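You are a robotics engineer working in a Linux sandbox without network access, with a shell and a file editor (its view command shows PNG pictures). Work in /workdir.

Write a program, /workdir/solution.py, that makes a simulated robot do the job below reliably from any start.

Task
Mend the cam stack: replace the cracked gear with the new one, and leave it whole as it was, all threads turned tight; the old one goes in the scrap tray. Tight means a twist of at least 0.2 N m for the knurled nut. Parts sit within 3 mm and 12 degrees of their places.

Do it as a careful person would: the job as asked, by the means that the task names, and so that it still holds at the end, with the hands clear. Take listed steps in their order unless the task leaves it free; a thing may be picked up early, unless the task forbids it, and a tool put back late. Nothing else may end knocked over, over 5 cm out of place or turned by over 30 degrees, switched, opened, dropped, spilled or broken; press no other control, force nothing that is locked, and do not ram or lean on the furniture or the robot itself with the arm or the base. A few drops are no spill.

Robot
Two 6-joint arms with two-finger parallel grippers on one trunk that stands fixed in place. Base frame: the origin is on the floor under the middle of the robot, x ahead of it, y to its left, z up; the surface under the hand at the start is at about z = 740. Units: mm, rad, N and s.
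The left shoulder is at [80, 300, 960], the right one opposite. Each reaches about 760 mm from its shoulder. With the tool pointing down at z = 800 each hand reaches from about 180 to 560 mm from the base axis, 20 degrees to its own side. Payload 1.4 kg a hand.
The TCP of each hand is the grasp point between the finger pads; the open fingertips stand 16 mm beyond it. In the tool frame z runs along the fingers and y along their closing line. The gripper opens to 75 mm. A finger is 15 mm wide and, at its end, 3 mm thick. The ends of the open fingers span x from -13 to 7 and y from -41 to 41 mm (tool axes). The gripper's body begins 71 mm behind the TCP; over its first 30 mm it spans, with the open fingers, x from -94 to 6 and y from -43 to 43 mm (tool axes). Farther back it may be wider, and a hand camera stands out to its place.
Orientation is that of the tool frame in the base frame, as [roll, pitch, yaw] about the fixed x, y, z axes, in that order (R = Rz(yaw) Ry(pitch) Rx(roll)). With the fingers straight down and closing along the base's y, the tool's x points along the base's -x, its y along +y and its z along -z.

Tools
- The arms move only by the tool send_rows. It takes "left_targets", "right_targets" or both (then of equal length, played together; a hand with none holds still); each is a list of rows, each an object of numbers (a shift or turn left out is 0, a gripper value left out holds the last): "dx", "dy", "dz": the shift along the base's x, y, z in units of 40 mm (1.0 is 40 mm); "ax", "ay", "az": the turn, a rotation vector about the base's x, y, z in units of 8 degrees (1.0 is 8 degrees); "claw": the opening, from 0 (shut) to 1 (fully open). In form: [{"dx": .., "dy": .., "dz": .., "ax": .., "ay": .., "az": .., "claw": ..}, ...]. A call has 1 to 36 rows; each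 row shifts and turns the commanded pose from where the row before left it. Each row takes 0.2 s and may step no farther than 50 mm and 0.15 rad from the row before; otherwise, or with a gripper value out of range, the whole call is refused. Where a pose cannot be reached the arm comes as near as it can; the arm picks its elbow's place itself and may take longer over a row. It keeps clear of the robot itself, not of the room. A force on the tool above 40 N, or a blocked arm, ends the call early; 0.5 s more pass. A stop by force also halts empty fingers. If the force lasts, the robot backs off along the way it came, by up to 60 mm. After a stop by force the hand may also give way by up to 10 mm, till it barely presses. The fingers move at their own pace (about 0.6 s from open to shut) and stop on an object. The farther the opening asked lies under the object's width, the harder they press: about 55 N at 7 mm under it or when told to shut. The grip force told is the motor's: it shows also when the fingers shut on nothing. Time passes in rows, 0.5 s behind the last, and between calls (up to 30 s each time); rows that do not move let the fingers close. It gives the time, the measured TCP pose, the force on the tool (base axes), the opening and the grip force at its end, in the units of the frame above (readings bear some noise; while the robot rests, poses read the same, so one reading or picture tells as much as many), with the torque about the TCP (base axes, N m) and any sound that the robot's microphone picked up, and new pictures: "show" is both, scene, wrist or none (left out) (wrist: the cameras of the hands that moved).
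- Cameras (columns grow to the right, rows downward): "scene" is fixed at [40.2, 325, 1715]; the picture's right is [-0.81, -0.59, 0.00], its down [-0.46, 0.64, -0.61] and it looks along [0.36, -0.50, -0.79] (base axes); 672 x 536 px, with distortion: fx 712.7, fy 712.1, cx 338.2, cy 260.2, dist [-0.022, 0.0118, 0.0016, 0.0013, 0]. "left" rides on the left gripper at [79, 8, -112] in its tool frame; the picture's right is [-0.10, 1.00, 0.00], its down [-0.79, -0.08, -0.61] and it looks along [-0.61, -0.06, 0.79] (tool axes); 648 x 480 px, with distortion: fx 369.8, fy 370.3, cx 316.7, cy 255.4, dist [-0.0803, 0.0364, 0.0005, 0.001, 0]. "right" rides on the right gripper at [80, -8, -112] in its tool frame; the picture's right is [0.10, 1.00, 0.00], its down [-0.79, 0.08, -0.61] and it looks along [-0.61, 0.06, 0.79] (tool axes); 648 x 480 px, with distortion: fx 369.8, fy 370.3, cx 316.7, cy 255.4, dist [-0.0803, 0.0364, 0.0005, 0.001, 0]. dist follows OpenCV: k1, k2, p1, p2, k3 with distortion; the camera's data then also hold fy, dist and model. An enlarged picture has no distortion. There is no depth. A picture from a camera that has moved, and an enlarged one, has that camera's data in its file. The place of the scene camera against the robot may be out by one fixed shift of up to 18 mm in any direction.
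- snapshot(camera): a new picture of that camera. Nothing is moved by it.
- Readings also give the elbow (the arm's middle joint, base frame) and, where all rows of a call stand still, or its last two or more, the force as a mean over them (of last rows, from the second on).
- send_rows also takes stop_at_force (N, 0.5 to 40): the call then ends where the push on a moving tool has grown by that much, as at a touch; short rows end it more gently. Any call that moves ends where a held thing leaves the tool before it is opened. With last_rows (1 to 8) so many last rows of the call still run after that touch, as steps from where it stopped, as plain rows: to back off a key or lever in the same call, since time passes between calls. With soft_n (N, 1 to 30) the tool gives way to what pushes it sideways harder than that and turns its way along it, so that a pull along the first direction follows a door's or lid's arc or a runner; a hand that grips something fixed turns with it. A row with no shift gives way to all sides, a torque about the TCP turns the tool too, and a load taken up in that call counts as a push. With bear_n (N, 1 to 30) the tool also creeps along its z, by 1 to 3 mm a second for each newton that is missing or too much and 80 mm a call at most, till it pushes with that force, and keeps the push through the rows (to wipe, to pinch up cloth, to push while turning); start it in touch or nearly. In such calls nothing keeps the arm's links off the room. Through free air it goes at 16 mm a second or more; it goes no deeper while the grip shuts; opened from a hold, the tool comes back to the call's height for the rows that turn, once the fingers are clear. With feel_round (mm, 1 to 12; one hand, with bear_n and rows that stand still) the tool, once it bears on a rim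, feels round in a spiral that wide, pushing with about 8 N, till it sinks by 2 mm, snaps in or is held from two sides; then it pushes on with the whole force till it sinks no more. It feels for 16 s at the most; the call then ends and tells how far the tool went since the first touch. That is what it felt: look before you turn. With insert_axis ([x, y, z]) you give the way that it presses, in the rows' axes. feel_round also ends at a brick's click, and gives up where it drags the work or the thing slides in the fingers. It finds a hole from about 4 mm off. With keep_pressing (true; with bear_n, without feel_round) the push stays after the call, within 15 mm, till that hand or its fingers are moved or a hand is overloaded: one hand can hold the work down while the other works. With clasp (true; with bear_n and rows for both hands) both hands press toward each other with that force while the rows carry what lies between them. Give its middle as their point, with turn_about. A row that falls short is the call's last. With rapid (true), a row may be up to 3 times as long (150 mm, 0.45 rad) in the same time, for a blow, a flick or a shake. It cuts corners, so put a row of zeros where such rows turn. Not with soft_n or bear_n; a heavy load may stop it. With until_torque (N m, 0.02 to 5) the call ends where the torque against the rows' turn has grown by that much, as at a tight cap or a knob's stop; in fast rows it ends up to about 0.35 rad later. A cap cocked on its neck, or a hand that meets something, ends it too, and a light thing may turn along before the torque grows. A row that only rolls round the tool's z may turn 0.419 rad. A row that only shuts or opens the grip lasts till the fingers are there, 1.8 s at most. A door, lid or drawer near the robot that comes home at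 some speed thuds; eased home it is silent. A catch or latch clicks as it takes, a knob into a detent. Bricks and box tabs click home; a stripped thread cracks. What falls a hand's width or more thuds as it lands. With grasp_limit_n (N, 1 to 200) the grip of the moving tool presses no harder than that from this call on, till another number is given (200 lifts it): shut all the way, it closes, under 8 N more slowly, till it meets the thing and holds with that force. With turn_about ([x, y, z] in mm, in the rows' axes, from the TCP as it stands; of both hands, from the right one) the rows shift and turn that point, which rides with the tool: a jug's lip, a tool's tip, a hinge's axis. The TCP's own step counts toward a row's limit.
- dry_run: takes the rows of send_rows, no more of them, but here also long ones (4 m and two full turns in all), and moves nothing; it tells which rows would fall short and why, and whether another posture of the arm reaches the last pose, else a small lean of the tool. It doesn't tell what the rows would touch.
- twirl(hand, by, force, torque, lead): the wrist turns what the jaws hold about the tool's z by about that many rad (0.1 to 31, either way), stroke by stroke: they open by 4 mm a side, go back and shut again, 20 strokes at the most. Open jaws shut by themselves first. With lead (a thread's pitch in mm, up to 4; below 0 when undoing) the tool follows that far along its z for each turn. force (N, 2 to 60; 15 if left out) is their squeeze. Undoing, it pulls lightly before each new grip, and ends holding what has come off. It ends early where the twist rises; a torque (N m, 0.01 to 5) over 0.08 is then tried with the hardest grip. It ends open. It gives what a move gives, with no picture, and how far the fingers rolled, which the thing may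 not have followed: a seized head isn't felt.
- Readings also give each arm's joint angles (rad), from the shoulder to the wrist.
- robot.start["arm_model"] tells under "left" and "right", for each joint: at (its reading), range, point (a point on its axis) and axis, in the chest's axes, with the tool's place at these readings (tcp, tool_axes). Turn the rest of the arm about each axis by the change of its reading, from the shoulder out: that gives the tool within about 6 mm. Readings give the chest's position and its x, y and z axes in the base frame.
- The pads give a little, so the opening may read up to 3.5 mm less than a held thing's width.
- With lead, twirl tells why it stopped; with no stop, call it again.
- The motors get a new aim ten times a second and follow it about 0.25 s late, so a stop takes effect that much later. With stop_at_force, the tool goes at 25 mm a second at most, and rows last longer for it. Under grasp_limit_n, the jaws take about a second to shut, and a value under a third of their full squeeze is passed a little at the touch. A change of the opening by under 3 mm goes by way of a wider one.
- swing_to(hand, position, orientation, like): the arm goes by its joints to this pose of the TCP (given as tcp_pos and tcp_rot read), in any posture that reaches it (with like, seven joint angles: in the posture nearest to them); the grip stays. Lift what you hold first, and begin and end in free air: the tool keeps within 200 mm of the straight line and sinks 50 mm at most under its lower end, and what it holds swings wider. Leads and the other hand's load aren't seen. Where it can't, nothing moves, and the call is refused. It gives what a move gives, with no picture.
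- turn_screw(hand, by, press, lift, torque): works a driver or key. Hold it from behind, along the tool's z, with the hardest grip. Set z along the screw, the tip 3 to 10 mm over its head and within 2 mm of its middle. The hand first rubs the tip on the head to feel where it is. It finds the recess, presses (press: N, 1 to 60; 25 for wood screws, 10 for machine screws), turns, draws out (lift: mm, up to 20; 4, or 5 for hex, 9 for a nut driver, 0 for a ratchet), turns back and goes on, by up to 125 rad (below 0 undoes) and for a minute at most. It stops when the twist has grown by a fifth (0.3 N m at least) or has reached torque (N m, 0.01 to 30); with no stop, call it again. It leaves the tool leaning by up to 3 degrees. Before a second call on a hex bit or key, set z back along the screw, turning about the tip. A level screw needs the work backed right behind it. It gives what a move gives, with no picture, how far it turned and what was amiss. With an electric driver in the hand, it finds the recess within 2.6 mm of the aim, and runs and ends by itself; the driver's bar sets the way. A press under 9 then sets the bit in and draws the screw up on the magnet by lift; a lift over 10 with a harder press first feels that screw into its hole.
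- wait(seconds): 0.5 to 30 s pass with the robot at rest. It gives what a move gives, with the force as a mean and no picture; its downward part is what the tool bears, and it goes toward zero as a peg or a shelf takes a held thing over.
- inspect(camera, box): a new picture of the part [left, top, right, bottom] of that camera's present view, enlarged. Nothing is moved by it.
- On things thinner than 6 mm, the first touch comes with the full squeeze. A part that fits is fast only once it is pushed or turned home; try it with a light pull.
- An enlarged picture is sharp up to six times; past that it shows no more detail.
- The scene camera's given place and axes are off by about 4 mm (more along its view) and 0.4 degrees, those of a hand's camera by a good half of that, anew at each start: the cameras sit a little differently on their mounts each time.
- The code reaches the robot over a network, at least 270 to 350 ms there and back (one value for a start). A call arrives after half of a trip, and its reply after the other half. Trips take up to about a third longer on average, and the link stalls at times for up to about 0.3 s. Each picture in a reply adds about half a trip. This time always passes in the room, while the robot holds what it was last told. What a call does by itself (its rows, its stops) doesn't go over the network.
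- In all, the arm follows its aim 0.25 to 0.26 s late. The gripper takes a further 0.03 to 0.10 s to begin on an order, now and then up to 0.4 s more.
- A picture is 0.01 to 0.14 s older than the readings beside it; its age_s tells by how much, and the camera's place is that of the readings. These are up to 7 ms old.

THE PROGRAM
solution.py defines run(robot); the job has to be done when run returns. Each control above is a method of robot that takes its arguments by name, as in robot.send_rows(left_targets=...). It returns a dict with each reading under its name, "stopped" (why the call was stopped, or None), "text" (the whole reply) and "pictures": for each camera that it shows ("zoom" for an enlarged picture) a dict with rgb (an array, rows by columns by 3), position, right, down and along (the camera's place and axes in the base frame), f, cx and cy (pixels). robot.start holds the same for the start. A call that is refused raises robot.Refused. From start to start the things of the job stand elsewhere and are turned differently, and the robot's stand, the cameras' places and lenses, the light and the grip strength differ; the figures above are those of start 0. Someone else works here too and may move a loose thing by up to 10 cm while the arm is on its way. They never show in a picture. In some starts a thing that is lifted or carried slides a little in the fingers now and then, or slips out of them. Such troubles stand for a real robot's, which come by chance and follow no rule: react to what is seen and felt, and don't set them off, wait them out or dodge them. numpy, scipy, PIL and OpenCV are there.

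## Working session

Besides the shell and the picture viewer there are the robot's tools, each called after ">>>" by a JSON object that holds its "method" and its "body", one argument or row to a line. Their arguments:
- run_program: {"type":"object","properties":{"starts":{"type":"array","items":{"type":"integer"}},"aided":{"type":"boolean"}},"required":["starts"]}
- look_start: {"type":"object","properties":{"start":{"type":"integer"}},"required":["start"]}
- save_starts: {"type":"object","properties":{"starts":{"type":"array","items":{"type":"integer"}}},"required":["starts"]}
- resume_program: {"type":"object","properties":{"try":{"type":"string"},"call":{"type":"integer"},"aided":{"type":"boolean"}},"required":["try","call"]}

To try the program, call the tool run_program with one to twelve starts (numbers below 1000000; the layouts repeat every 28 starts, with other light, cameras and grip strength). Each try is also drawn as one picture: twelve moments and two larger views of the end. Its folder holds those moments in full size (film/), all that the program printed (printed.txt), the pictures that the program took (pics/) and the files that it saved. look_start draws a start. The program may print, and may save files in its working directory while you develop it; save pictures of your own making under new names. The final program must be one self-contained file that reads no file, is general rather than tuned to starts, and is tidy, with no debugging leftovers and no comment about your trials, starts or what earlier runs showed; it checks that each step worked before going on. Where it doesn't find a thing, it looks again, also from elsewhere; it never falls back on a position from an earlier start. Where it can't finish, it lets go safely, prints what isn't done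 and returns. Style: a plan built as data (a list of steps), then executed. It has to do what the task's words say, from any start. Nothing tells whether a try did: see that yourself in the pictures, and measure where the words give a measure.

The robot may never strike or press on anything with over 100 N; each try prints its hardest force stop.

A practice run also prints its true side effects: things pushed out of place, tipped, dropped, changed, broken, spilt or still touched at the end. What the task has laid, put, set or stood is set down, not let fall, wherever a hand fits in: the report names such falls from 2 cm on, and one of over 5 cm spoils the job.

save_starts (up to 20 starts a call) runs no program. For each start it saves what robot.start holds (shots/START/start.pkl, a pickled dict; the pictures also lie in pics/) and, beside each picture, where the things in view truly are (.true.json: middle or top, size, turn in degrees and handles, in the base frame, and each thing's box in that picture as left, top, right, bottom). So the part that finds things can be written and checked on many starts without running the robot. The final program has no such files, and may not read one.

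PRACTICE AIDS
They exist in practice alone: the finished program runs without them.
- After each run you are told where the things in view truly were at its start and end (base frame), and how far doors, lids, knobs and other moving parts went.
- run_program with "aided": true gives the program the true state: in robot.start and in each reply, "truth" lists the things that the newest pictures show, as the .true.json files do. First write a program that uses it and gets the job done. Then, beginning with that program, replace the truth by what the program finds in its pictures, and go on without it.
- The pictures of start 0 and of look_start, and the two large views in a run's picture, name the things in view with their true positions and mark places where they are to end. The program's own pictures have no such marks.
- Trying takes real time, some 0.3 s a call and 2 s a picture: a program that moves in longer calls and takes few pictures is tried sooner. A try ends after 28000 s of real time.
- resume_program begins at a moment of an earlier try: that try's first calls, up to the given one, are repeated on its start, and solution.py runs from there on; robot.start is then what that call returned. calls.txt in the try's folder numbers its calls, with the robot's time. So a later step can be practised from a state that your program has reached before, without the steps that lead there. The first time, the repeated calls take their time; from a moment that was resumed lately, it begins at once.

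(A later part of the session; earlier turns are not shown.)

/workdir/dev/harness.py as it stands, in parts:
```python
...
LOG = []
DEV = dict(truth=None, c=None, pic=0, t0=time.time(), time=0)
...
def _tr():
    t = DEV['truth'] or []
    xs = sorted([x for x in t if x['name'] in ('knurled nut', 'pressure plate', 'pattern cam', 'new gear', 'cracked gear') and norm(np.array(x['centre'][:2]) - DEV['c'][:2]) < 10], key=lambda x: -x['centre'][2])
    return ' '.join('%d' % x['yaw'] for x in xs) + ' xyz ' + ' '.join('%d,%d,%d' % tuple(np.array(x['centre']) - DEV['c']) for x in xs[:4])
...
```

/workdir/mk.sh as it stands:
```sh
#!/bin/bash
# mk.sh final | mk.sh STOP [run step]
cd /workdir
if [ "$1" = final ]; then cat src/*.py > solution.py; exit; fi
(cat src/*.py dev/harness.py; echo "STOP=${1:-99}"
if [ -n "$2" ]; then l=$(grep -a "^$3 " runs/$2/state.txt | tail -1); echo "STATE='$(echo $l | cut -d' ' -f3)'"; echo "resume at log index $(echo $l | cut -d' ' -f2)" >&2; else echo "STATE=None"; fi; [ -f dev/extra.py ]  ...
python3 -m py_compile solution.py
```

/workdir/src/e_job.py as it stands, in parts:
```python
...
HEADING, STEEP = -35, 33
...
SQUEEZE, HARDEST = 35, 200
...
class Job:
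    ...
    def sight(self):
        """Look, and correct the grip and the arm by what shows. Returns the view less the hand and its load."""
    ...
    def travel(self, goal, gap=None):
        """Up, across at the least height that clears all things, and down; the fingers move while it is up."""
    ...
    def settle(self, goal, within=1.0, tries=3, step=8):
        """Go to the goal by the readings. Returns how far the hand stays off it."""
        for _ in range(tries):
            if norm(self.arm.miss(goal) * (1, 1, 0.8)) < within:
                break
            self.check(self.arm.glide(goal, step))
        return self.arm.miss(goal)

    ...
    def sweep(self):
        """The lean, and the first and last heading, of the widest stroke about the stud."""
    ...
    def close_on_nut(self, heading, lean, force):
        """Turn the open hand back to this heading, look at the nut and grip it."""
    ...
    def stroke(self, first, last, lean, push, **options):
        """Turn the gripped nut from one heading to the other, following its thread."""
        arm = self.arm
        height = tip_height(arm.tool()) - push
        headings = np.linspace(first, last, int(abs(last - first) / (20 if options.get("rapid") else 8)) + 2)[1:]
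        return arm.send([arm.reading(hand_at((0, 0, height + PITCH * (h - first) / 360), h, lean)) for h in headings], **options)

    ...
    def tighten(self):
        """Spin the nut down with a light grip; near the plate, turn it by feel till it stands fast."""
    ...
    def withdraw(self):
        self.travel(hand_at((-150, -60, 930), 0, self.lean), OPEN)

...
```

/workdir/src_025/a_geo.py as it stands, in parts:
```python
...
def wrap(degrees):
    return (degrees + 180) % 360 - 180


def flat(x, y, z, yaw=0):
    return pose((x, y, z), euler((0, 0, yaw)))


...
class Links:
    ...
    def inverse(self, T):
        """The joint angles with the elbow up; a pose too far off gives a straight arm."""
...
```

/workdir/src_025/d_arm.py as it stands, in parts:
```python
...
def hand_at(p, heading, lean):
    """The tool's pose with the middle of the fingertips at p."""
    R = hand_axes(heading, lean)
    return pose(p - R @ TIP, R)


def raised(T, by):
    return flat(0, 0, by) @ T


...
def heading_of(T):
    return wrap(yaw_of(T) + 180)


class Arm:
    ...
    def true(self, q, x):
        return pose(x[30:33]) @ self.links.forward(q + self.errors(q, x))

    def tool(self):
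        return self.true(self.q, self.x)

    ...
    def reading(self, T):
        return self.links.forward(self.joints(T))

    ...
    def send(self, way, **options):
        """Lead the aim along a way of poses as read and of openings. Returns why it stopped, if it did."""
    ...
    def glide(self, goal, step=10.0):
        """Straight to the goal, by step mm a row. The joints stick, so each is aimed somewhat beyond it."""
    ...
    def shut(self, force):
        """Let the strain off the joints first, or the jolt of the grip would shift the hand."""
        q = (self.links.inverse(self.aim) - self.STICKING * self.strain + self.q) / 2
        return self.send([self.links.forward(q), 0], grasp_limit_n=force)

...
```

>>> {"method": "run_program", "body": {
  "starts": [0,1,2,3,4,5],
  "aided": true
}}

```text
start 0: the program ran to its end; ended at 94 s after 66 calls; force stops 0; side effects: none; picture: runs/027_start0/film.png
truly, at the start (base frame, mm): new gear middle [368.0, -72.0, 748.0], turned 138.0 degrees; pattern cam middle [464.0, -130.0, 795.0], turned -90.0 degrees; pattern cam middle [464.0, -131.0, 805.0], turned -90.0 degrees; pattern cam middle [464.0, -130.0, 815.0], turned -90.0 degrees; pattern cam middle [464.0, -130.0, 825.0], turned -90.0 degrees; pattern cam middle [464.0, -130.0, 835.0], turned -90.0 degrees; pattern cam middle [464.0, -131.0, 845.0], turned -90.0 degrees; pressure plate middle [464.0, -130.0, 854.0], turned -90.0 degrees; knurled nut middle [464.0, -130.0, 865.0], turned -90.0 degrees; cracked gear middle [464.0, -130.0, 782.0], turned -90.0 degrees; scrap top [488.0, 38.0, 744.0], turned -65.0 degrees; top end bell middle [449.0, 250.0, 764.0], turned -90.0 degrees; thick washer middle [419.0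, 143.0, 744.0], turned -90.0 degrees; thick washer middle [474.0, 143.0, 744.0], turned -90.0 degrees; thumb nut middle [549.0, 310.0, 747.0], turned -90.0 degrees; thumb nut middle [549.0, 250.0, 747.0], turned -90.0 degrees
truly, at the end (base frame, mm): new gear middle [368.0, -72.0, 748.0], turned 138.0 degrees; pattern cam middle [464.0, -130.0, 795.0], turned -90.0 degrees; pattern cam middle [464.0, -131.0, 805.0], turned -90.0 degrees; pattern cam middle [464.0, -130.0, 815.0], turned -90.0 degrees; pattern cam middle [464.0, -130.0, 825.0], turned -91.0 degrees; pattern cam middle [464.0, -130.0, 835.0], turned -91.0 degrees; pattern cam middle [464.0, -131.0, 845.0], turned -91.0 degrees; pressure plate middle [464.0, -130.0, 853.0], turned -91.0 degrees; knurled nut middle [464.0, -130.0, 864.0], turned -165.0 degrees; cracked gear middle [464.0, -130.0, 782.0], turned -90.0 degrees; scrap top [488.0, 38.0, 744.0], turned -65.0 degrees; top end bell middle [449.0, 250.0, 764.0], turned -90.0 degrees; scrap tray middle [488.0, 38.0, 751.0], turned -65.0 degrees; thick washer middle [419.0, 143.0, 744.0], turned -90.0 degrees; thumb nut middle [549.0, 310.0, 747.0], turned -90.0 degrees; studded end bell middle [424.0, 565.0, 800.0], turned -90.0 degrees
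VARIANT 0
GRIP dz -6 tip z 864.8
RAMP -1 0.45 0.11/-2 0.13/-4 0.18/-7 0.21/-10 .. 0.24/-65 0.26/-68 0.28/-71 0.27/-74 0.54/-75 | -165 -92 -91 -91 h 23.4 Fz 1
GRIP dz 6 tip z 864.0
RAMP -1 0.45 0.39/0 0.36/0 0.50/0 | -165 -92 -91 -91 h 94.9 Fz -1
GRIP dz 0 tip z 865.7
RAMP -1 0.45 0.45/0 0.48/0 | -165 -91 -91 -91 h 97.5 Fz -0
END t 94 wall 226

start 1: the program ran to its end; ended at 100 s after 67 calls; force stops 0; side effects: none; picture: runs/027_start1/film.png
truly, at the start (base frame, mm): new gear middle [535.0, -254.0, 748.0], turned -25.0 degrees; pattern cam middle [464.0, -130.0, 795.0], turned -90.0 degrees; pattern cam middle [464.0, -131.0, 805.0], turned -90.0 degrees; pattern cam middle [464.0, -130.0, 815.0], turned -90.0 degrees; pattern cam middle [464.0, -130.0, 825.0], turned -90.0 degrees; pattern cam middle [464.0, -130.0, 835.0], turned -90.0 degrees; pattern cam middle [464.0, -131.0, 845.0], turned -90.0 degrees; pressure plate middle [464.0, -130.0, 854.0], turned -90.0 degrees; knurled nut middle [464.0, -130.0, 865.0], turned -90.0 degrees; cracked gear middle [464.0, -130.0, 782.0], turned -90.0 degrees; scrap top [427.0, 23.0, 744.0], turned -14.0 degrees; top end bell middle [449.0, 250.0, 764.0], turned -90.0 degrees; thick washer middle [419.0, 143.0, 744.0], turned -90.0 degrees; thick washer middle [474.0, 143.0, 744.0], turned -90.0 degrees; thumb nut middle [549.0, 310.0, 747.0], turned -90.0 degrees; thumb nut middle [549.0, 250.0, 747.0], turned -90.0 degrees
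truly, at the end (base frame, mm): new gear middle [535.0, -254.0, 748.0], turned -25.0 degrees; pattern cam middle [464.0, -130.0, 795.0], turned -90.0 degrees; pattern cam middle [464.0, -132.0, 805.0], turned -90.0 degrees; pattern cam middle [464.0, -130.0, 815.0], turned -90.0 degrees; pattern cam middle [464.0, -130.0, 825.0], turned -91.0 degrees; pattern cam middle [464.0, -130.0, 835.0], turned -91.0 degrees; pattern cam middle [464.0, -131.0, 845.0], turned -91.0 degrees; pressure plate middle [464.0, -130.0, 853.0], turned -91.0 degrees; knurled nut middle [464.0, -130.0, 864.0], turned -165.0 degrees; cracked gear middle [464.0, -130.0, 782.0], turned -90.0 degrees; scrap top [427.0, 23.0, 744.0], turned -14.0 degrees; scrap tray middle [427.0, 23.0, 751.0], turned -14.0 degrees; top end bell middle [449.0, 250.0, 764.0], turned -90.0 degrees; thick washer middle [419.0, 143.0, 744.0], turned -90.0 degrees; thumb nut middle [549.0, 310.0, 747.0], turned -90.0 degrees; studded end bell middle [424.0, 565.0, 800.0], turned -90.0 degrees
VARIANT 0
GRIP dz -6 tip z 862.8
RAMP -1 0.45 0.14/-1 0.12/-4 0.25/-7 0.22/-10 .. 0.24/-65 0.25/-68 0.27/-71 0.25/-74 0.50/-75 | -165 -92 -91 -91 h 23.5 Fz 2
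GRIP dz 6 tip z 865.1
RAMP -1 0.45 0.35/0 0.46/0 | -165 -92 -91 -91 h 97.4 Fz -4
GRIP dz 0 tip z 866.1
RAMP -1 0.45 0.32/0 0.49/0 | -165 -91 -91 -91 h 97.6 Fz 1
END t 100 wall 236

start 2: the program ran to its end; ended at 482 s after 268 calls; force stops 0; side effects: none; picture: runs/027_start2/film.png
truly, at the start (base frame, mm): new gear middle [569.0, -164.0, 748.0], turned 24.0 degrees; pattern cam middle [464.0, -80.0, 795.0], turned -90.0 degrees; pattern cam middle [464.0, -81.0, 805.0], turned -90.0 degrees; pattern cam middle [464.0, -80.0, 815.0], turned -90.0 degrees; pattern cam middle [464.0, -80.0, 825.0], turned -90.0 degrees; pattern cam middle [464.0, -80.0, 835.0], turned -90.0 degrees; pattern cam middle [464.0, -81.0, 845.0], turned -90.0 degrees; pressure plate middle [464.0, -80.0, 854.0], turned -90.0 degrees; knurled nut middle [464.0, -80.0, 865.0], turned -90.0 degrees; cracked gear middle [464.0, -80.0, 782.0], turned -90.0 degrees; scrap top [514.0, 73.0, 744.0], turned -97.0 degrees; top end bell middle [449.0, 300.0, 764.0], turned -90.0 degrees; thick washer middle [419.0, 193.0, 744.0], turned -90.0 degrees; thick washer middle [474.0, 193.0, 744.0], turned -90.0 degrees; thumb nut middle [549.0, 300.0, 747.0], turned -90.0 degrees; brush cartridge middle [549.0, 240.0, 750.0], turned -90.0 degrees
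truly, at the end (base frame, mm): new gear middle [569.0, -164.0, 748.0], turned 24.0 degrees; pattern cam middle [464.0, -81.0, 795.0], turned -92.0 degrees; pattern cam middle [464.0, -82.0, 805.0], turned -93.0 degrees; pattern cam middle [464.0, -80.0, 815.0], turned -94.0 degrees; pattern cam middle [464.0, -81.0, 825.0], turned -104.0 degrees; pattern cam middle [464.0, -81.0, 835.0], turned -104.0 degrees; pattern cam middle [464.0, -81.0, 845.0], turned -104.0 degrees; pressure plate middle [464.0, -80.0, 853.0], turned -136.0 degrees; knurled nut middle [464.0, -80.0, 864.0], turned 55.0 degrees; cracked gear middle [464.0, -80.0, 782.0], turned -91.0 degrees; scrap top [514.0, 73.0, 744.0], turned -97.0 degrees; top end bell middle [449.0, 300.0, 764.0], turned -90.0 degrees; thick washer middle [419.0, 193.0, 744.0], turned -90.0 degrees; scrap tray middle [514.0, 73.0, 751.0], turned -97.0 degrees; thick washer middle [474.0, 193.0, 744.0], turned -90.0 degrees; thumb nut middle [549.0, 360.0, 747.0], turned -90.0 degrees
VARIANT 1
TIGHT 55 -136 -105 -105 -105 -95 -94 -93 -91 xyz 0,0,864 0,0,853 0,-1,845 0,-1,835
GRIP dz 0 tip z 864.1
RAMP -1 0.45 0.37/-1 0.60/-1 | 55 -136 -105 -105 h 98.8 Fz 0
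GRIP dz 6 tip z 864.6
RAMP -1 0.45 0.36/-1 0.59/-1 | 55 -136 -104 -104 h 99.0 Fz -2
GRIP dz 0 tip z 863.3
RAMP 1 0.9 -0.12/1 -0.16/3 -0.21/7 -0.21/9 | 65 -132 -102 -102 h 9.9 Fz 0
GRIP dz 0 tip z 864.4
RAMP -1 0.45 0.14/-1 0.22/-4 0.22/-6 0.25/-9 0.60/-11 | 55 -136 -104 -104 h 89.6 Fz -0
END t 482 wall 808

start 3: the program ran to its end; ended at 485 s after 265 calls; force stops 0; side effects: none; picture: runs/027_start3/film.png
truly, at the start (base frame, mm): new gear middle [351.0, -78.0, 748.0], turned 30.0 degrees; pattern cam middle [464.0, -80.0, 795.0], turned -90.0 degrees; pattern cam middle [464.0, -81.0, 805.0], turned -90.0 degrees; pattern cam middle [464.0, -80.0, 815.0], turned -90.0 degrees; pattern cam middle [464.0, -80.0, 825.0], turned -90.0 degrees; pattern cam middle [464.0, -80.0, 835.0], turned -90.0 degrees; pattern cam middle [464.0, -81.0, 845.0], turned -90.0 degrees; pressure plate middle [464.0, -80.0, 854.0], turned -90.0 degrees; knurled nut middle [464.0, -80.0, 865.0], turned -90.0 degrees; cracked gear middle [464.0, -80.0, 782.0], turned -90.0 degrees; scrap top [520.0, 93.0, 744.0], turned 103.0 degrees; top end bell middle [449.0, 300.0, 764.0], turned -90.0 degrees; thick washer middle [419.0, 193.0, 744.0], turned -90.0 degrees; thick washer middle [474.0, 193.0, 744.0], turned -90.0 degrees; thumb nut middle [549.0, 300.0, 747.0], turned -90.0 degrees; brush cartridge middle [549.0, 240.0, 750.0], turned -90.0 degrees
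truly, at the end (base frame, mm): new gear middle [351.0, -78.0, 748.0], turned 30.0 degrees; pattern cam middle [464.0, -80.0, 795.0], turned -88.0 degrees; pattern cam middle [464.0, -82.0, 805.0], turned -89.0 degrees; pattern cam middle [464.0, -80.0, 815.0], turned -89.0 degrees; pattern cam middle [464.0, -80.0, 825.0], turned -100.0 degrees; pattern cam middle [464.0, -80.0, 835.0], turned -100.0 degrees; pattern cam middle [464.0, -81.0, 845.0], turned -105.0 degrees; pressure plate middle [464.0, -80.0, 853.0], turned -140.0 degrees; knurled nut middle [464.0, -80.0, 864.0], turned 74.0 degrees; cracked gear middle [464.0, -80.0, 782.0], turned -88.0 degrees; scrap top [520.0, 93.0, 744.0], turned 103.0 degrees; top end bell middle [449.0, 300.0, 764.0], turned -90.0 degrees; thick washer middle [419.0, 193.0, 744.0], turned -90.0 degrees; thick washer middle [474.0, 193.0, 744.0], turned -90.0 degrees; scrap tray middle [520.0, 93.0, 751.0], turned 103.0 degrees; thumb nut middle [549.0, 360.0, 747.0], turned -90.0 degrees
VARIANT 1
TIGHT 74 -142 -109 -101 -101 -90 -89 -89 -89 xyz 0,0,864 0,0,853 0,-2,845 0,0,835
GRIP dz 0 tip z 864.5
RAMP -1 0.45 0.50/0 | 74 -142 -108 -101 h 99.9 Fz -0
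GRIP dz 6 tip z 865.1
RAMP -1 0.45 0.29/0 0.53/0 | 74 -141 -107 -101 h 98.4 Fz -2
GRIP dz 0 tip z 863.2
RAMP 1 0.9 -0.08/2 -0.19/4 -0.21/7 -0.18/10 | 84 -134 -102 -99 h 10.1 Fz 0
GRIP dz 0 tip z 863.8
RAMP -1 0.45 0.17/-1 0.20/-3 0.24/-6 0.32/-9 0.54/-10 | 74 -141 -106 -100 h 89.4 Fz -1
END t 484 wall 834

start 4: the program ran to its end; ended at 492 s after 261 calls; force stops 0; side effects: none; picture: runs/027_start4/film.png
truly, at the start (base frame, mm): new gear middle [402.0, 39.0, 748.0], turned 121.0 degrees; pattern cam middle [464.0, -80.0, 795.0], turned -90.0 degrees; pattern cam middle [464.0, -81.0, 805.0], turned -90.0 degrees; pattern cam middle [464.0, -80.0, 815.0], turned -90.0 degrees; pattern cam middle [464.0, -80.0, 825.0], turned -90.0 degrees; pattern cam middle [464.0, -80.0, 835.0], turned -90.0 degrees; pattern cam middle [464.0, -81.0, 845.0], turned -90.0 degrees; pressure plate middle [464.0, -80.0, 854.0], turned -90.0 degrees; knurled nut middle [464.0, -80.0, 865.0], turned -90.0 degrees; cracked gear middle [464.0, -80.0, 782.0], turned -90.0 degrees; scrap top [577.0, 101.0, 744.0], turned -83.0 degrees; thick washer middle [419.0, 193.0, 744.0], turned -90.0 degrees; thick washer middle [474.0, 193.0, 744.0], turned -90.0 degrees; top end bell middle [449.0, 300.0, 764.0], turned -90.0 degrees; brush cartridge middle [549.0, 185.0, 750.0], turned -90.0 degrees; brush cartridge middle [549.0, 240.0, 750.0], turned -90.0 degrees
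truly, at the end (base frame, mm): new gear middle [402.0, 39.0, 748.0], turned 121.0 degrees; pattern cam middle [464.0, -81.0, 795.0], turned -92.0 degrees; pattern cam middle [464.0, -82.0, 805.0], turned -93.0 degrees; pattern cam middle [464.0, -80.0, 815.0], turned -94.0 degrees; pattern cam middle [464.0, -81.0, 825.0], turned -103.0 degrees; pattern cam middle [464.0, -81.0, 835.0], turned -103.0 degrees; pattern cam middle [464.0, -81.0, 845.0], turned -103.0 degrees; pressure plate middle [464.0, -80.0, 854.0], turned -133.0 degrees; knurled nut middle [464.0, -80.0, 864.0], turned 62.0 degrees; cracked gear middle [464.0, -80.0, 782.0], turned -91.0 degrees; scrap top [577.0, 101.0, 744.0], turned -83.0 degrees; top end bell middle [449.0, 300.0, 764.0], turned -90.0 degrees; thick washer middle [419.0, 193.0, 744.0], turned -90.0 degrees; thick washer middle [474.0, 193.0, 744.0], turned -90.0 degrees; thumb nut middle [549.0, 360.0, 747.0], turned -90.0 degrees; thumb nut middle [549.0, 300.0, 747.0], turned -90.0 degrees
VARIANT 2
TIGHT 62 -135 -105 -105 -105 -95 -94 -92 -91 xyz 0,0,864 0,0,853 0,-1,845 0,-1,835
GRIP dz 0 tip z 864.0
RAMP -1 0.45 0.41/0 0.53/0 | 62 -134 -104 -104 h 98.0 Fz 0
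GRIP dz 6 tip z 863.4
RAMP -1 0.45 0.38/0 0.52/0 | 62 -133 -103 -103 h 98.6 Fz -1
GRIP dz 0 tip z 865.6
RAMP 1 0.9 -0.14/2 -0.21/4 -0.22/7 -0.26/10 | 72 -128 -101 -101 h 9.7 Fz 0
GRIP dz 0 tip z 863.5
RAMP -1 0.45 0.12/-2 0.25/-4 0.26/-7 0.22/-10 0.49/-11 | 62 -133 -103 -103 h 89.6 Fz -0
END t 492 wall 850

start 5: the program ran to its end; ended at 530 s after 279 calls; force stops 0; side effects: none; picture: runs/027_start5/film.png
truly, at the start (base frame, mm): new gear middle [316.0, 49.0, 748.0], turned 124.0 degrees; pattern cam middle [464.0, -80.0, 795.0], turned -90.0 degrees; pattern cam middle [464.0, -81.0, 805.0], turned -90.0 degrees; pattern cam middle [464.0, -80.0, 815.0], turned -90.0 degrees; pattern cam middle [464.0, -80.0, 825.0], turned -90.0 degrees; pattern cam middle [464.0, -80.0, 835.0], turned -90.0 degrees; pattern cam middle [464.0, -81.0, 845.0], turned -90.0 degrees; pressure plate middle [464.0, -80.0, 854.0], turned -90.0 degrees; knurled nut middle [464.0, -80.0, 865.0], turned -90.0 degrees; cracked gear middle [464.0, -80.0, 782.0], turned -90.0 degrees; scrap top [532.0, 90.0, 744.0], turned -116.0 degrees; top end bell middle [449.0, 300.0, 764.0], turned -90.0 degrees; thick washer middle [419.0, 193.0, 744.0], turned -90.0 degrees; thick washer middle [474.0, 193.0, 744.0], turned -90.0 degrees; thumb nut middle [549.0, 300.0, 747.0], turned -90.0 degrees; brush cartridge middle [549.0, 240.0, 750.0], turned -90.0 degrees
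truly, at the end (base frame, mm): new gear middle [316.0, 49.0, 748.0], turned 124.0 degrees; pattern cam middle [464.0, -81.0, 795.0], turned -91.0 degrees; pattern cam middle [464.0, -82.0, 805.0], turned -92.0 degrees; pattern cam middle [464.0, -80.0, 815.0], turned -93.0 degrees; pattern cam middle [464.0, -81.0, 825.0], turned -104.0 degrees; pattern cam middle [464.0, -81.0, 835.0], turned -104.0 degrees; pattern cam middle [464.0, -81.0, 845.0], turned -104.0 degrees; pressure plate middle [464.0, -80.0, 853.0], turned -134.0 degrees; knurled nut middle [464.0, -80.0, 864.0], turned 43.0 degrees; cracked gear middle [464.0, -80.0, 782.0], turned -91.0 degrees; scrap top [532.0, 90.0, 744.0], turned -116.0 degrees; top end bell middle [449.0, 300.0, 764.0], turned -90.0 degrees; thick washer middle [419.0, 193.0, 744.0], turned -90.0 degrees; thick washer middle [474.0, 193.0, 744.0], turned -90.0 degrees; scrap tray middle [532.0, 90.0, 751.0], turned -116.0 degrees; thumb nut middle [549.0, 360.0, 747.0], turned -90.0 degrees
VARIANT 2
TIGHT 43 -134 -105 -105 -105 -94 -93 -92 -91 xyz 0,0,864 0,0,853 0,-1,845 0,-1,835
GRIP dz 0 tip z 864.7
RAMP -1 0.45 0.32/0 0.53/0 | 43 -134 -105 -105 h 97.8 Fz 0
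GRIP dz 6 tip z 865.3
RAMP -1 0.45 0.43/0 0.53/0 | 43 -134 -104 -104 h 98.7 Fz 0
GRIP dz 0 tip z 865.0
RAMP 1 0.9 -0.11/2 -0.18/4 -0.21/7 -0.20/10 | 53 -129 -102 -102 h 10.0 Fz 2
GRIP dz 0 tip z 864.9
RAMP -1 0.45 0.13/-1 0.23/-3 0.23/-6 0.23/-9 0.56/-10 | 43 -134 -104 -104 h 89.9 Fz -0
END t 530 wall 869
```

```bash
cd /workdir && for r in 027_start2 027_start4; do echo "#### $r"; awk '/until_torque.: 0.2/{f=1} f' runs/$r/out.txt | grep -av "learn\|look\|climb" | sed 's/lead.*gap/gap/; s/tip \[[^]]* \([0-9.]*\) *\]/z \1/' | awk '/send/{a=$0; next} /^     S /{print a, "|", $2,$3,$4,$5,$6,$7,$12,$13; a=""; next}' | sed 's/stopped.*measured one/STOP/' | cut -c1-170 | head -24; done
```

```text
#### 027_start2
  157 t318 send n28  {'until_torque': 0.2} -> z 862.8 h -74.4 lean 7.9 gap 24.2 F [5. 2. 3.] Mz 0.02  | -105 -78 -81 -81 -81 -89 0,0,866 0,0,854
  158 t319 send n2   -> z 863.1 h -80.0 lean 8.0 gap 24.2 F [4. 1. 2.] Mz 0.04  | -110 -78 -81 -81 -81 -89 0,0,866 0,0,854
  159 t320 send n2   -> z 862.4 h -85.7 lean 7.8 gap 24.2 F [-0. -0.  2.] Mz 0.01  | -116 -78 -81 -81 -81 -89 0,0,866 0,0,854
  164 t334 send n28  {'until_torque': 0.2} -> z 864.1 h -74.1 lean 8.2 gap 24.1 F [2. 1. 0.] Mz 0.04  | 30 -78 -81 -81 -81 -89 0,0,866 0,0,854
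  165 t335 send n2   -> z 863.8 h -79.4 lean 8.0 gap 24.1 F [0. 1. 1.] Mz 0.05  | 25 -78 -81 -81 -81 -89 0,0,865 0,0,854
  166 t336 send n2   -> z 863.8 h -84.6 lean 8.0 gap 24.1 F [-4. -1.  0.] Mz 0.01  | 19 -78 -81 -81 -81 -89 0,0,865 0,0,854
  167 t337 send n2   -> z 863.8 h -88.1 lean 8.0 gap 24.1 F [-2. -1.  2.] Mz 0.03  | 16 -78 -81 -81 -81 -89 0,0,865 0,0,854
  173 t354 send n28  {'until_torque': 0.2} -> z 861.7 h -46.2 lean 8.9 gap 24.1 F [-2. -1.  0.] Mz -0.12 STOP | -171 -98 -99 -99 -99 -90 0,0,865 0,0,854
  174 t355 send n2   -> z 861.9 h -49.8 lean 8.7 gap 24.1 F [ 0. -1.  1.] Mz 0.13  | -175 -99 -100 -99 -99 -90 0,0,865 0,0,854
  175 t356 send n2   -> z 861.8 h -53.0 lean 8.7 gap 24.1 F [-0. -1.  0.] Mz 0.10  | -178 -100 -100 -100 -99 -90 0,0,865 0,0,854
  176 t358 send n2   -> z 861.8 h -56.5 lean 8.6 gap 24.1 F [-2. -1. -0.] Mz 0.17  | 179 -100 -100 -100 -100 -90 0,0,865 0,0,853
  177 t359 send n2   -> z 861.7 h -59.6 lean 8.7 gap 24.1 F [-1. -0. -0.] Mz 0.18  | 175 -101 -100 -100 -100 -90 0,0,865 0,0,853
  178 t360 send n2   -> z 861.3 h -63.0 lean 8.6 gap 24.1 F [-4. -1. -0.] Mz 0.15  | 172 -102 -101 -100 -100 -91 0,0,865 0,0,853
  179 t361 send n2   -> z 861.4 h -66.3 lean 8.5 gap 24.1 F [-2. -1.  0.] Mz 0.16  | 169 -102 -101 -101 -101 -91 0,0,865 0,0,853
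  180 t363 send n2   -> z 861.5 h -69.9 lean 8.7 gap 24.1 F [-0.  0.  0.] Mz 0.14  | 165 -103 -101 -101 -101 -91 0,0,865 0,0,853
  181 t364 send n2   -> z 861.8 h -73.1 lean 8.6 gap 24.1 F [-0. -0.  1.] Mz 0.17  | 162 -104 -102 -101 -101 -91 0,0,865 0,0,853
  182 t365 send n2   -> z 861.9 h -76.4 lean 8.5 gap 24.1 F [4. 2. 1.] Mz 0.21  | 159 -105 -102 -102 -101 -91 0,0,865 0,0,853
  183 t366 send n2   -> z 861.7 h -79.6 lean 8.5 gap 24.1 F [1. 1. 0.] Mz 0.19  | 156 -105 -102 -102 -102 -92 0,0,865 0,0,853
  184 t367 send n2   -> z 861.8 h -83.1 lean 8.4 gap 24.1 F [ 5.  2. -0.] Mz 0.21  | 152 -106 -102 -102 -102 -92 0,0,865 0,0,853
  185 t369 send n2   -> z 861.6 h -86.0 lean 8.3 gap 24.1 F [3. 1. 0.] Mz 0.17  | 149 -107 -103 -102 -102 -92 0,0,865 0,0,853
  190 t377 send n28  {'until_torque': 0.2} -> z 863.5 h 137.4 lean 8.1 gap 23.9 F [1. 0. 1.] Mz -0.20 STOP | 145 -103 -99 -99 -100 -92 0,0,865 0,0,853
  191 t378 send n2   -> z 863.5 h 134.3 lean 7.9 gap 23.9 F [-1. -1. -0.] Mz 0.19  | 142 -105 -101 -100 -100 -92 0,0,865 0,0,853
  192 t379 send n2   -> z 863.5 h 131.4 lean 7.9 gap 23.9 F [-0. -1. -0.] Mz 0.21  | 140 -107 -102 -102 -101 -92 0,0,865 0,0,853
  193 t380 send n2   -> z 863.5 h 128.6 lean 8.0 gap 23.9 F [-0. -0.  0.] Mz 0.21  | 137 -108 -103 -102 -102 -93 0,0,865 0,0,853
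#### 027_start4
  160 t333 send n28  {'until_torque': 0.2} -> z 862.6 h -69.0 lean 9.1 gap 24.4 F [1. 0. 3.] Mz -0.03  | -110 -81 -82 -82 -82 -89 0,0,866 0,0,854
  161 t334 send n2   -> z 862.7 h -74.4 lean 9.0 gap 24.4 F [-1.  0. -1.] Mz 0.03  | -115 -81 -82 -82 -82 -89 0,0,866 0,0,854
  162 t336 send n2   -> z 862.8 h -79.8 lean 9.0 gap 24.4 F [-0. -1.  1.] Mz 0.04  | -120 -81 -82 -82 -82 -89 0,0,866 0,0,854
  163 t337 send n2   -> z 862.6 h -83.9 lean 8.9 gap 24.4 F [-1. -1. -1.] Mz 0.03  | -124 -81 -82 -82 -82 -89 0,0,866 0,0,854
  167 t349 send n28  {'until_torque': 0.2} -> z 864.1 h -69.3 lean 8.7 gap 24.2 F [ 0. -0.  1.] Mz 0.04  | 22 -81 -82 -82 -82 -89 0,0,865 0,0,854
  168 t351 send n2   -> z 864.1 h -75.0 lean 8.6 gap 24.2 F [-1.  0.  0.] Mz 0.04  | 16 -81 -82 -82 -82 -89 0,0,865 0,0,854
  169 t352 send n2   -> z 864.1 h -80.3 lean 8.4 gap 24.2 F [3. 2. 1.] Mz 0.00  | 11 -81 -82 -82 -82 -89 0,0,865 0,0,854
  173 t367 send n28  {'until_torque': 0.2} -> z 863.2 h -21.2 lean 8.6 gap 24.4 F [-1. -1. -0.] Mz -0.08 STOP | -155 -99 -99 -99 -99 -90 0,0,865 0,0,854
  174 t368 send n2   -> z 863.1 h -25.1 lean 8.4 gap 24.4 F [-1. -2.  0.] Mz 0.13  | -158 -100 -99 -99 -99 -90 0,0,865 0,0,854
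  175 t369 send n2   -> z 863.4 h -28.8 lean 8.3 gap 24.4 F [-2. -0. -0.] Mz 0.17  | -162 -101 -100 -99 -99 -90 0,0,865 0,0,854
  176 t370 send n2   -> z 863.6 h -32.4 lean 8.3 gap 24.4 F [2. 1. 2.] Mz 0.17  | -165 -101 -100 -100 -100 -90 0,0,865 0,0,854
  177 t372 send n2   -> z  h -36.1 lean 8.2 gap 24.4 F [-6. -4.  1.] Mz 0.26  | -169 -102 -100 -100 -100 -90 0,0,865 0,0,854
  178 t373 send n2   -> z 863.3 h -39.6 lean 8.2 gap 24.4 F [ 0. -2. -1.] Mz 0.20  | -173 -102 -100 -100 -100 -90 0,0,865 0,0,854
  179 t374 send n2   -> z 863.2 h -43.5 lean 8.3 gap 24.4 F [-2. -2.  0.] Mz 0.14  | -177 -103 -101 -101 -100 -91 0,0,865 0,0,854
  180 t376 send n2   -> z 863.3 h -47.3 lean 8.2 gap 24.4 F [-0. -1. -0.] Mz 0.16  | 180 -104 -101 -101 -101 -91 0,0,865 0,0,854
  181 t377 send n2   -> z 863.7 h -51.3 lean 8.2 gap 24.4 F [6. 3. 1.] Mz 0.16  | 176 -104 -101 -101 -101 -91 0,0,865 0,0,853
  182 t378 send n2   -> z 863.4 h -55.0 lean 8.4 gap 24.4 F [ 0. -0.  1.] Mz 0.19  | 172 -105 -102 -101 -101 -91 0,0,865 0,0,853
  183 t379 send n2   -> z 863.2 h -58.6 lean 8.3 gap 24.4 F [2. 1. 0.] Mz 0.18  | 168 -106 -102 -102 -101 -91 0,0,865 0,0,853
  184 t381 send n2   -> z 863.2 h -62.2 lean 8.2 gap 24.4 F [1. 1. 1.] Mz 0.17  | 165 -107 -102 -102 -102 -92 0,0,865 0,0,853
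  185 t382 send n2   -> z 863.2 h -65.8 lean 8.1 gap 24.4 F [-1.  0. -1.] Mz 0.20  | 161 -107 -102 -102 -102 -92 0,0,865 0,0,853
  186 t383 send n2   -> z 863.2 h -69.7 lean 8.3 gap 24.4 F [-2. -0.  0.] Mz 0.21  | 158 -108 -103 -102 -102 -92 0,0,865 0,0,853
  187 t384 send n2   -> z 862.8 h -73.5 lean 8.2 gap 24.4 F [-4. -2. -0.] Mz 0.22  | 154 -109 -103 -103 -102 -92 0,0,865 0,0,853
  188 t386 send n2   -> z  h -77.0 lean 8.0 gap 24.4 F [-0.  0.  0.] Mz 0.20  | 150 -110 -103 -103 -103 -93 0,0,865 0,0,853
  189 t387 send n2   -> z 863.1 h -80.8 lean 8.3 gap 24.3 F [-0.  0.  0.] Mz 0.18  | 147 -110 -104 -103 -103 -93 0,0,865 0,0,853
```

```bash
cd /workdir && for r in runs/02[25]_*; do echo "## $r $(sed -n '/=== 23/,$p' $r/out.txt | grep -av "learn\|look\|climb" | sed 's/lead.*gap/gap/; s/tip \[[^]]* \([0-9.]*\) *\]/z \1/' | awk '/send/{a=$0; next} /^     S /{print a, "|", $2,$3,$4,$5; a=""; next}' | sed 's/stopped.*measured one/STOP/; s/{.*}//; s/send n[0-9]* *->//; s/lean.*Mz//' | grep -a -B1 -A3 -m1 STOP | tr '\n' ';' | tr -s ' ')"; done | cut -c1-330
```

```text
## runs/022_start57  543 t923 z 859.2 h -91.0 0.02 | 18 -79 -90 -90; 549 t936 z 862.5 h 12.4 -0.53 STOP | -101 -79 -90 -90; 550 t937 z 862.2 h 11.7 0.38 | -101 -79 -90 -90; 551 t938 z 862.2 h 11.5 0.46 | -101 -79 -90 -90;
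## runs/022_start58  546 t931 z 861.6 h -85.5 0.01 | -89 -78 -90 -90; 551 t943 z 861.1 h 11.3 -0.14 STOP | 142 -76 -88 -88; 552 t944 z 861.1 h 7.8 0.13 | 138 -79 -90 -90; 553 t946 z h 4.7 0.15 | 135 -81 -92 -91; 554 t947 z 860.8 h 1.8 0.18 | 132 -83 -94 -93;
## runs/022_start60  567 t936 z 862.3 h -83.9 0.08 | -4 -82 -90 -90; 572 t949 z 861.6 h 25.2 -0.42 STOP | -120 -82 -90 -90; 573 t950 z h 24.4 0.36 | -119 -82 -90 -90; 574 t951 z 861.7 h 24.1 0.44 | -120 -82 -90 -90;
## runs/022_start63  530 t891 z h -88.2 0.05 | 7 -83 -90 -90; 536 t906 z 862.8 h 21.6 -0.45 STOP | -108 -83 -90 -90; 537 t907 z 862.8 h 20.9 0.53 | -108 -83 -90 -90;
## runs/022_start64  623 t1029 z 862.7 h -85.5 0.05 | 3 -85 -90 -90; 629 t1043 z h 16.9 -0.29 STOP | -117 -85 -90 -90; 630 t1044 z 863.9 h 16.3 0.45 | -117 -85 -90 -90; 632 t1047 z h 15.9 0.45 | -117 -85 -90 -90;
## runs/022_start65  528 t913 z 863.1 h -85.4 0.00 | 12 -75 -90 -90; 532 t923 z 863.4 h 16.2 -0.29 STOP | -109 -75 -90 -90; 533 t924 z 863.6 h 15.5 0.45 | -109 -75 -90 -90;
## runs/022_start68  550 t921 z 863.3 h -85.3 0.01 | 5 -84 -90 -90; 555 t934 z 862.4 h 29.3 -0.28 STOP | -107 -84 -90 -90; 556 t936 z h 28.5 0.29 | -107 -84 -90 -90; 557 t937 z h 28.3 0.41 | -107 -84 -90 -90;
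## runs/022_start69  572 t981 z 862.2 h -90.6 -0.02 | -33 -86 -90 -90; 578 t993 z h 60.0 -0.30 STOP | -109 -86 -90 -90; 579 t994 z 861.9 h 58.9 0.38 | -110 -86 -90 -90; 580 t996 z 861.9 h 58.4 0.42 | -110 -86 -90 -90;
## runs/022_start73  594 t983 z 862.9 h -86.7 0.07 | 7 -87 -90 -90; 599 t993 z 861.9 h 68.6 -0.45 STOP | -66 -87 -90 -90; 600 t994 z 861.7 h 68.1 0.39 | -66 -87 -90 -90; 602 t996 z 861.7 h 67.7 0.38 | -66 -87 -90 -90; 603 t998 z 861.6 h 67.7 0.38 | -66 -87 -90 -90;
## runs/022_start76  560 t983 z 862.4 h -85.6 0.03 | 10 -82 -90 -91; 565 t994 z 862.1 h 15.3 -0.26 STOP | -112 -82 -90 -91; 566 t996 z 862.1 h 14.4 0.48 | -112 -82 -90 -91;
## runs/022_start77 
## runs/022_start78 
## runs/025_start100  551 t926 z 861.6 h -85.6 0.00 | 11 -77 -90 -90; 557 t939 z 860.9 h 14.5 -0.23 STOP | -113 -77 -90 -90; 558 t941 z 860.7 h 13.6 0.45 | -113 -77 -90 -90;
## runs/025_start102  557 t976 z 861.6 h -100.3 0.00 | 5 -82 -90 -90; 562 t988 z 862.5 h 18.4 -0.37 STOP | -103 -82 -90 -90; 563 t989 z 862.5 h 17.9 0.44 | -103 -82 -90 -90;
## runs/025_start103  604 t1058 z 859.3 h -87.6 0.12 | 166 -155 -106 -99; 610 t1068 z 860.3 h 107.7 -0.14 STOP | 158 -151 -102 -99; 611 t1069 z 860.2 h 104.2 0.10 | 155 -152 -103 -99; 612 t1071 z 860.1 h 100.6 0.08 | 151 -154 -104 -100; 613 t1072 z 860.2 h 97.0 0.11 | 148 -155 -105 -100;
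## runs/025_start107  557 t969 z 862.4 h -85.2 0.07 | 5 -79 -90 -90; 562 t984 z 859.1 h -9.3 -0.06 STOP | -145 -162 -105 -100; 563 t985 z 858.8 h -13.6 0.16 | -149 -164 -106 -100; 564 t986 z h -17.6 0.12 | -153 -167 -107 -101; 565 t988 z 858.8 h -21.4 0.16 | -157 -169 -107 -101;
## runs/025_start84  537 t900 z 861.8 h -94.6 0.02 | 24 -72 -90 -90; 542 t912 z h 3.2 -0.24 STOP | -105 -72 -90 -89; 543 t913 z 862.9 h 2.7 0.43 | -105 -72 -90 -89; 545 t915 z 862.9 h 2.4 0.43 | -105 -72 -90 -90;
## runs/025_start87  556 t957 z h -88.0 0.02 | 3 -81 -90 -90; 561 t968 z 860.9 h 22.8 -0.41 STOP | -110 -81 -90 -90; 562 t970 z h 22.3 0.35 | -110 -81 -90 -90; 563 t971 z 860.8 h 22.1 0.42 | -110 -81 -90 -90;
## runs/025_start89  596 t1022 z 863.4 h -85.4 0.08 | 132 -75 -90 -90; 602 t1036 z 860.8 h 8.4 -0.18 STOP | 4 -75 -90 -90; 603 t1037 z 860.6 h 7.4 0.41 | 4 -75 -90 -90;
## runs/025_start90  958 t1788 z 861.2 h -85.6 0.05 | 14 -80 -90 -90; 964 t1800 z h 52.7 -0.32 STOP | -77 -80 -90 -90; 965 t1801 z 863.8 h 51.7 0.43 | -77 -80 -90 -90;
## runs/025_start94  531 t903 z 861.6 h -93.0 0.01 | 13 -78 -90 -90; 537 t916 z 864.7 h 1.4 -0.52 STOP | -116 -78 -90 -90; 538 t917 z 864.8 h 0.5 0.30 | -116 -78 -90 -90; 539 t918 z 864.8 h 0.0 0.33 | -117 -78 -90 -90; 540 t920 z 864.7 h -2.0 0.13 | -118 -79 -91 -91;
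## runs/025_start95  535 t894 z 862.9 h -87.5 0.07 | 5 -74 -90 -90; 541 t906 z 861.7 h 72.8 -0.34 STOP | -64 -74 -90 -90; 542 t907 z 861.2 h 72.1 0.40 | -64 -74 -90 -90; 544 t909 z 861.3 h 71.6 0.45 | -64 -74 -90 -90;
## runs/025_start98  531 t924 z 861.3 h -85.9 0.08 | 12 -77 -90 -90; 537 t935 z 861.5 h 63.7 -0.33 STOP | -66 -77 -90 -90; 538 t936 z 861.7 h 62.7 0.37 | -66 -77 -90 -90; 539 t938 z 861.3 h 62.3 0.57 | -67 -77 -91 -90;
## runs/025_start99  609 t1031 z 862.3 h -90.5 -0.01 | 162 -81 -90 -90; 614 t1041 z 861.9 h 69.3 -0.41 STOP | 115 -81 -90 -90; 615 t1042 z 862.1 h 68.6 0.35 | 115 -81 -90 -90; 616 t1043 z 862.1 h 68.4 0.43 | 115 -81 -90 -90;
```

```bash
cd /workdir && cat > dev/extra.py <<'E'
def _yaws():
    return _tr().split(' xyz')[0].split()[:5]
def ramp(job, sign, limit, moved=5, steps=25, size=1.0, which=0):
    arm = job.arm; y0 = float(_yaws()[which]); out = []
    for k in range(steps):
        T = arm.true(arm.links.inverse(arm.aim), arm.x)
        with contextlib.redirect_stdout(io.StringIO()):
            arm.send([arm.reading(flat(0, 0, 0, sign * size) @ T)])
        y = float(_yaws()[which]); out.append('%.2f/%d%s' % (arm.twist, wrap(y - y0), LOG[-1]['r'].get('heard', '')))
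        if abs(arm.twist) > limit or abs(wrap(y - y0)) >= moved: break
    print('RAMP', sign, limit, ' '.join(out), '|', *_yaws(), 'h %.1f' % heading_of(arm.tool()))
def regrip(job, h=60):
    job.close_on_nut(h, 8, HARDEST)
def probe(job):
    arm = job.arm
    job.tight = False
    job.tighten()
    regrip(job); ramp(job, 1, 0.9, 3); ramp(job, -1, 0.45, 12, 30)
    print('CAM'); cam = job.cams[-1]
    grasp = hand_at((0, 0, cam.seat - cam.depth), HEADING, job.lean)
    arm.send([41]); job.travel(raised(grasp, 22), cam.opening); job.sight(); job.settle(grasp, 1.3, 5); arm.shut(SQUEEZE)
    ramp(job, 1, 0.4, 2, 12, 1, 2); ramp(job, -1, 0.4, 3, 20, 1, 2)
    arm.send([cam.opening]); arm.glide(raised(grasp, 45))
    print('NUT'); regrip(job); ramp(job, -1, 0.45, 12, 30); regrip(job); ramp(job, 1, 0.9, 3); ramp(job, -1, 1.2, 12, 30)
    arm.send([41]); job.withdraw()
_plan0 = _plan
def _plan(job): return _plan0(job)[:23] + [('probe', probe, job)]
E
./mk.sh 99 025_start84 23
```

```text
resume at log index 483
```

>>> {"method": "resume_program", "body": {
  "try": "025_start84",
  "call": 483,
  "aided": true
}}

```text
start 84: the program ran to its end; ended at 1035 s after 149 calls; force stops 0; side effects: none; picture: runs/028_start84/film.png
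truly, at the start (base frame, mm): new gear middle [368.0, -72.0, 748.0], turned 138.0 degrees; pattern cam middle [464.0, -130.0, 795.0], turned -90.0 degrees; pattern cam middle [464.0, -131.0, 805.0], turned -90.0 degrees; pattern cam middle [464.0, -130.0, 815.0], turned -90.0 degrees; pattern cam middle [464.0, -130.0, 825.0], turned -90.0 degrees; pattern cam middle [464.0, -130.0, 835.0], turned -90.0 degrees; pattern cam middle [464.0, -131.0, 845.0], turned -90.0 degrees; pressure plate middle [464.0, -130.0, 854.0], turned -90.0 degrees; knurled nut middle [464.0, -130.0, 865.0], turned -90.0 degrees; cracked gear middle [464.0, -130.0, 782.0], turned -90.0 degrees; scrap top [488.0, 38.0, 744.0], turned -65.0 degrees; top end bell middle [449.0, 250.0, 764.0], turned -90.0 degrees; thick washer middle [419.0, 143.0, 744.0], turned -90.0 degrees; thick washer middle [474.0, 143.0, 744.0], turned -90.0 degrees; thumb nut middle [549.0, 310.0, 747.0], turned -90.0 degrees; thumb nut middle [549.0, 250.0, 747.0], turned -90.0 degrees
truly, at the end (base frame, mm): new gear middle [464.0, -130.0, 782.0], turned -90.0 degrees; pattern cam middle [464.0, -130.0, 795.0], turned -90.0 degrees; pattern cam middle [464.0, -131.0, 805.0], turned -90.0 degrees; pattern cam middle [464.0, -129.0, 815.0], turned -91.0 degrees; pattern cam middle [464.0, -130.0, 825.0], turned -91.0 degrees; pattern cam middle [464.0, -130.0, 835.0], turned -93.0 degrees; pattern cam middle [464.0, -130.0, 845.0], turned -95.0 degrees; pressure plate middle [464.0, -130.0, 854.0], turned -79.0 degrees; knurled nut middle [464.0, -130.0, 865.0], turned -110.0 degrees; cracked gear middle [489.0, 37.0, 752.0], turned -90.0 degrees; scrap top [488.0, 38.0, 744.0], turned -65.0 degrees; top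 end bell middle [449.0, 250.0, 764.0], turned -90.0 degrees; scrap tray middle [488.0, 38.0, 751.0], turned -65.0 degrees; thick washer middle [419.0, 143.0, 744.0], turned -90.0 degrees; thumb nut middle [549.0, 310.0, 747.0], turned -90.0 degrees; studded end bell middle [424.0, 565.0, 800.0], turned -90.0 degrees
TIGHT -103 -72 -90 -90 -89 -89 -90 -90 -90 xyz 0,0,865 0,0,854 0,0,845 0,1,835
RAMP 1 0.9 -0.15/0 -0.21/0 -0.33/0 -0.35/1 -0.39/2 -0.43/2 -0.43/3 | -100 -71 -89 -89 -89 h 64.8
RAMP -1 0.45 -0.24/1 -0.07/1 -0.01/1 0.20/1 0.23/1 0.36/0 0.44/0 0.46/0 | -100 -71 -89 -89 -89 h 63.6
CAM
RAMP 1 0.4 -0.07/1 -0.02/1 -0.07/2 | -100 -69 -87 -87 -87 h -32.1
RAMP -1 0.4 -0.01/0 0.00/0 0.05/-1 0.07/-1 0.05/-2 0.04/-3 | -100 -73 -90 -90 -90 h -35.8
NUT
RAMP -1 0.45 0.07/0 0.15/0 0.31/0 0.42/0 0.42/-1 0.46/-1 | -101 -73 -91 -91 -90 h 59.1
RAMP 1 0.9 -0.10/0 -0.17/0 -0.32/1 -0.31/1 -0.40/2 -0.29/3 | -98 -72 -90 -90 -90 h 65.2
RAMP -1 1.2 -0.15/0 -0.01/1 0.03/1 0.17/0 0.30/0 0.07/-2 0.13/-2 0.08/-3 0.09/-4 0.08/-5 0.04/-6 0.08/-8 0.08/-8 0.07/-9 0.10/-10 0.05/-11 0.12/-12 | -110 -79 -95 -93 -91 h 52.3
END t 1035 wall 1340
```

```bash
cd /workdir && cat > dev/extra.py <<'E'
def _yaws():
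    return _tr().split(' xyz')[0].split()[:5]
def ramp(job, sign, limit, moved=5, steps=25, size=1.0, which=0):
    arm = job.arm; y0 = float(_yaws()[which]); out = []
    for k in range(steps):
        T = arm.true(arm.links.inverse(arm.aim), arm.x)
        with contextlib.redirect_stdout(io.StringIO()):
            arm.send([arm.reading(flat(0, 0, 0, sign * size) @ T)])
        y = float(_yaws()[which]); out.append('%.2f/%d%s' % (arm.twist, wrap(y - y0), LOG[-1]['r'].get('heard', '')))
        if abs(arm.twist) > limit or abs(wrap(y - y0)) >= moved: break
    print('RAMP', sign, limit, ' '.join(out), '|', *_yaws(), 'h %.1f' % heading_of(arm.tool()))
    return abs(arm.twist) > limit
def regrip(job, h=60):
    job.close_on_nut(h, 8, HARDEST)
def turn_to(job, yaw, back=0):
    "turn the nut by the truth"
    d = wrap(yaw - float(_yaws()[0])) + back
    while abs(d) > 3:
        step = np.clip(d, -200, 200); h = -80 if step > 0 else 130
        regrip(job, h); y = float(_yaws()[0]); job.stroke(h, h + step, 8, 0, rapid=True)
        d -= step + wrap(float(_yaws()[0]) - y - step); job.nut.X = raised(job.nut.X, step / 300)
    print('TURNED', *_yaws())
def spin_down(job):
    lean, last, first = job.sweep()
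    while True:
        job.close_on_nut(first, lean, 12); z = [t for t in DEV['truth'] if t['name'] == 'knurled nut'][0]['centre'][2]
        if z < 867: break
        job.stroke(first, last + 10, lean, 2, rapid=True); job.nut.X = raised(job.nut.X, -0.7)
    print('NEAR', z, *_yaws())
def probe(job):
    arm = job.arm
    spin_down(job)
    y = float(_yaws()[0]); turn_to(job, -60, 0 if wrap(-60 - y) < 0 else -360)
    regrip(job, 100); n = ramp(job, -1, 0.42, 70, 40, 2)
    print('FORCE D'); regrip(job); ramp(job, 1, 0.9, 30, 20, 2); ramp(job, -1, 0.42, 60, 40, 2)
    print('DEEP'); ramp(job, -1, 1.0, 25, 14, 2)
    print('BACK'); turn_to(job, -60, 360); turn_to(job, -60, -360); regrip(job, 100); ramp(job, -1, 0.42, 70, 40, 2)
    arm.send([41]); job.withdraw()
_plan0 = _plan
def _plan(job): return _plan0(job)[:23] + [('probe', probe, job)]
E
./mk.sh 99 025_start84 23
```

```text
resume at log index 483
```

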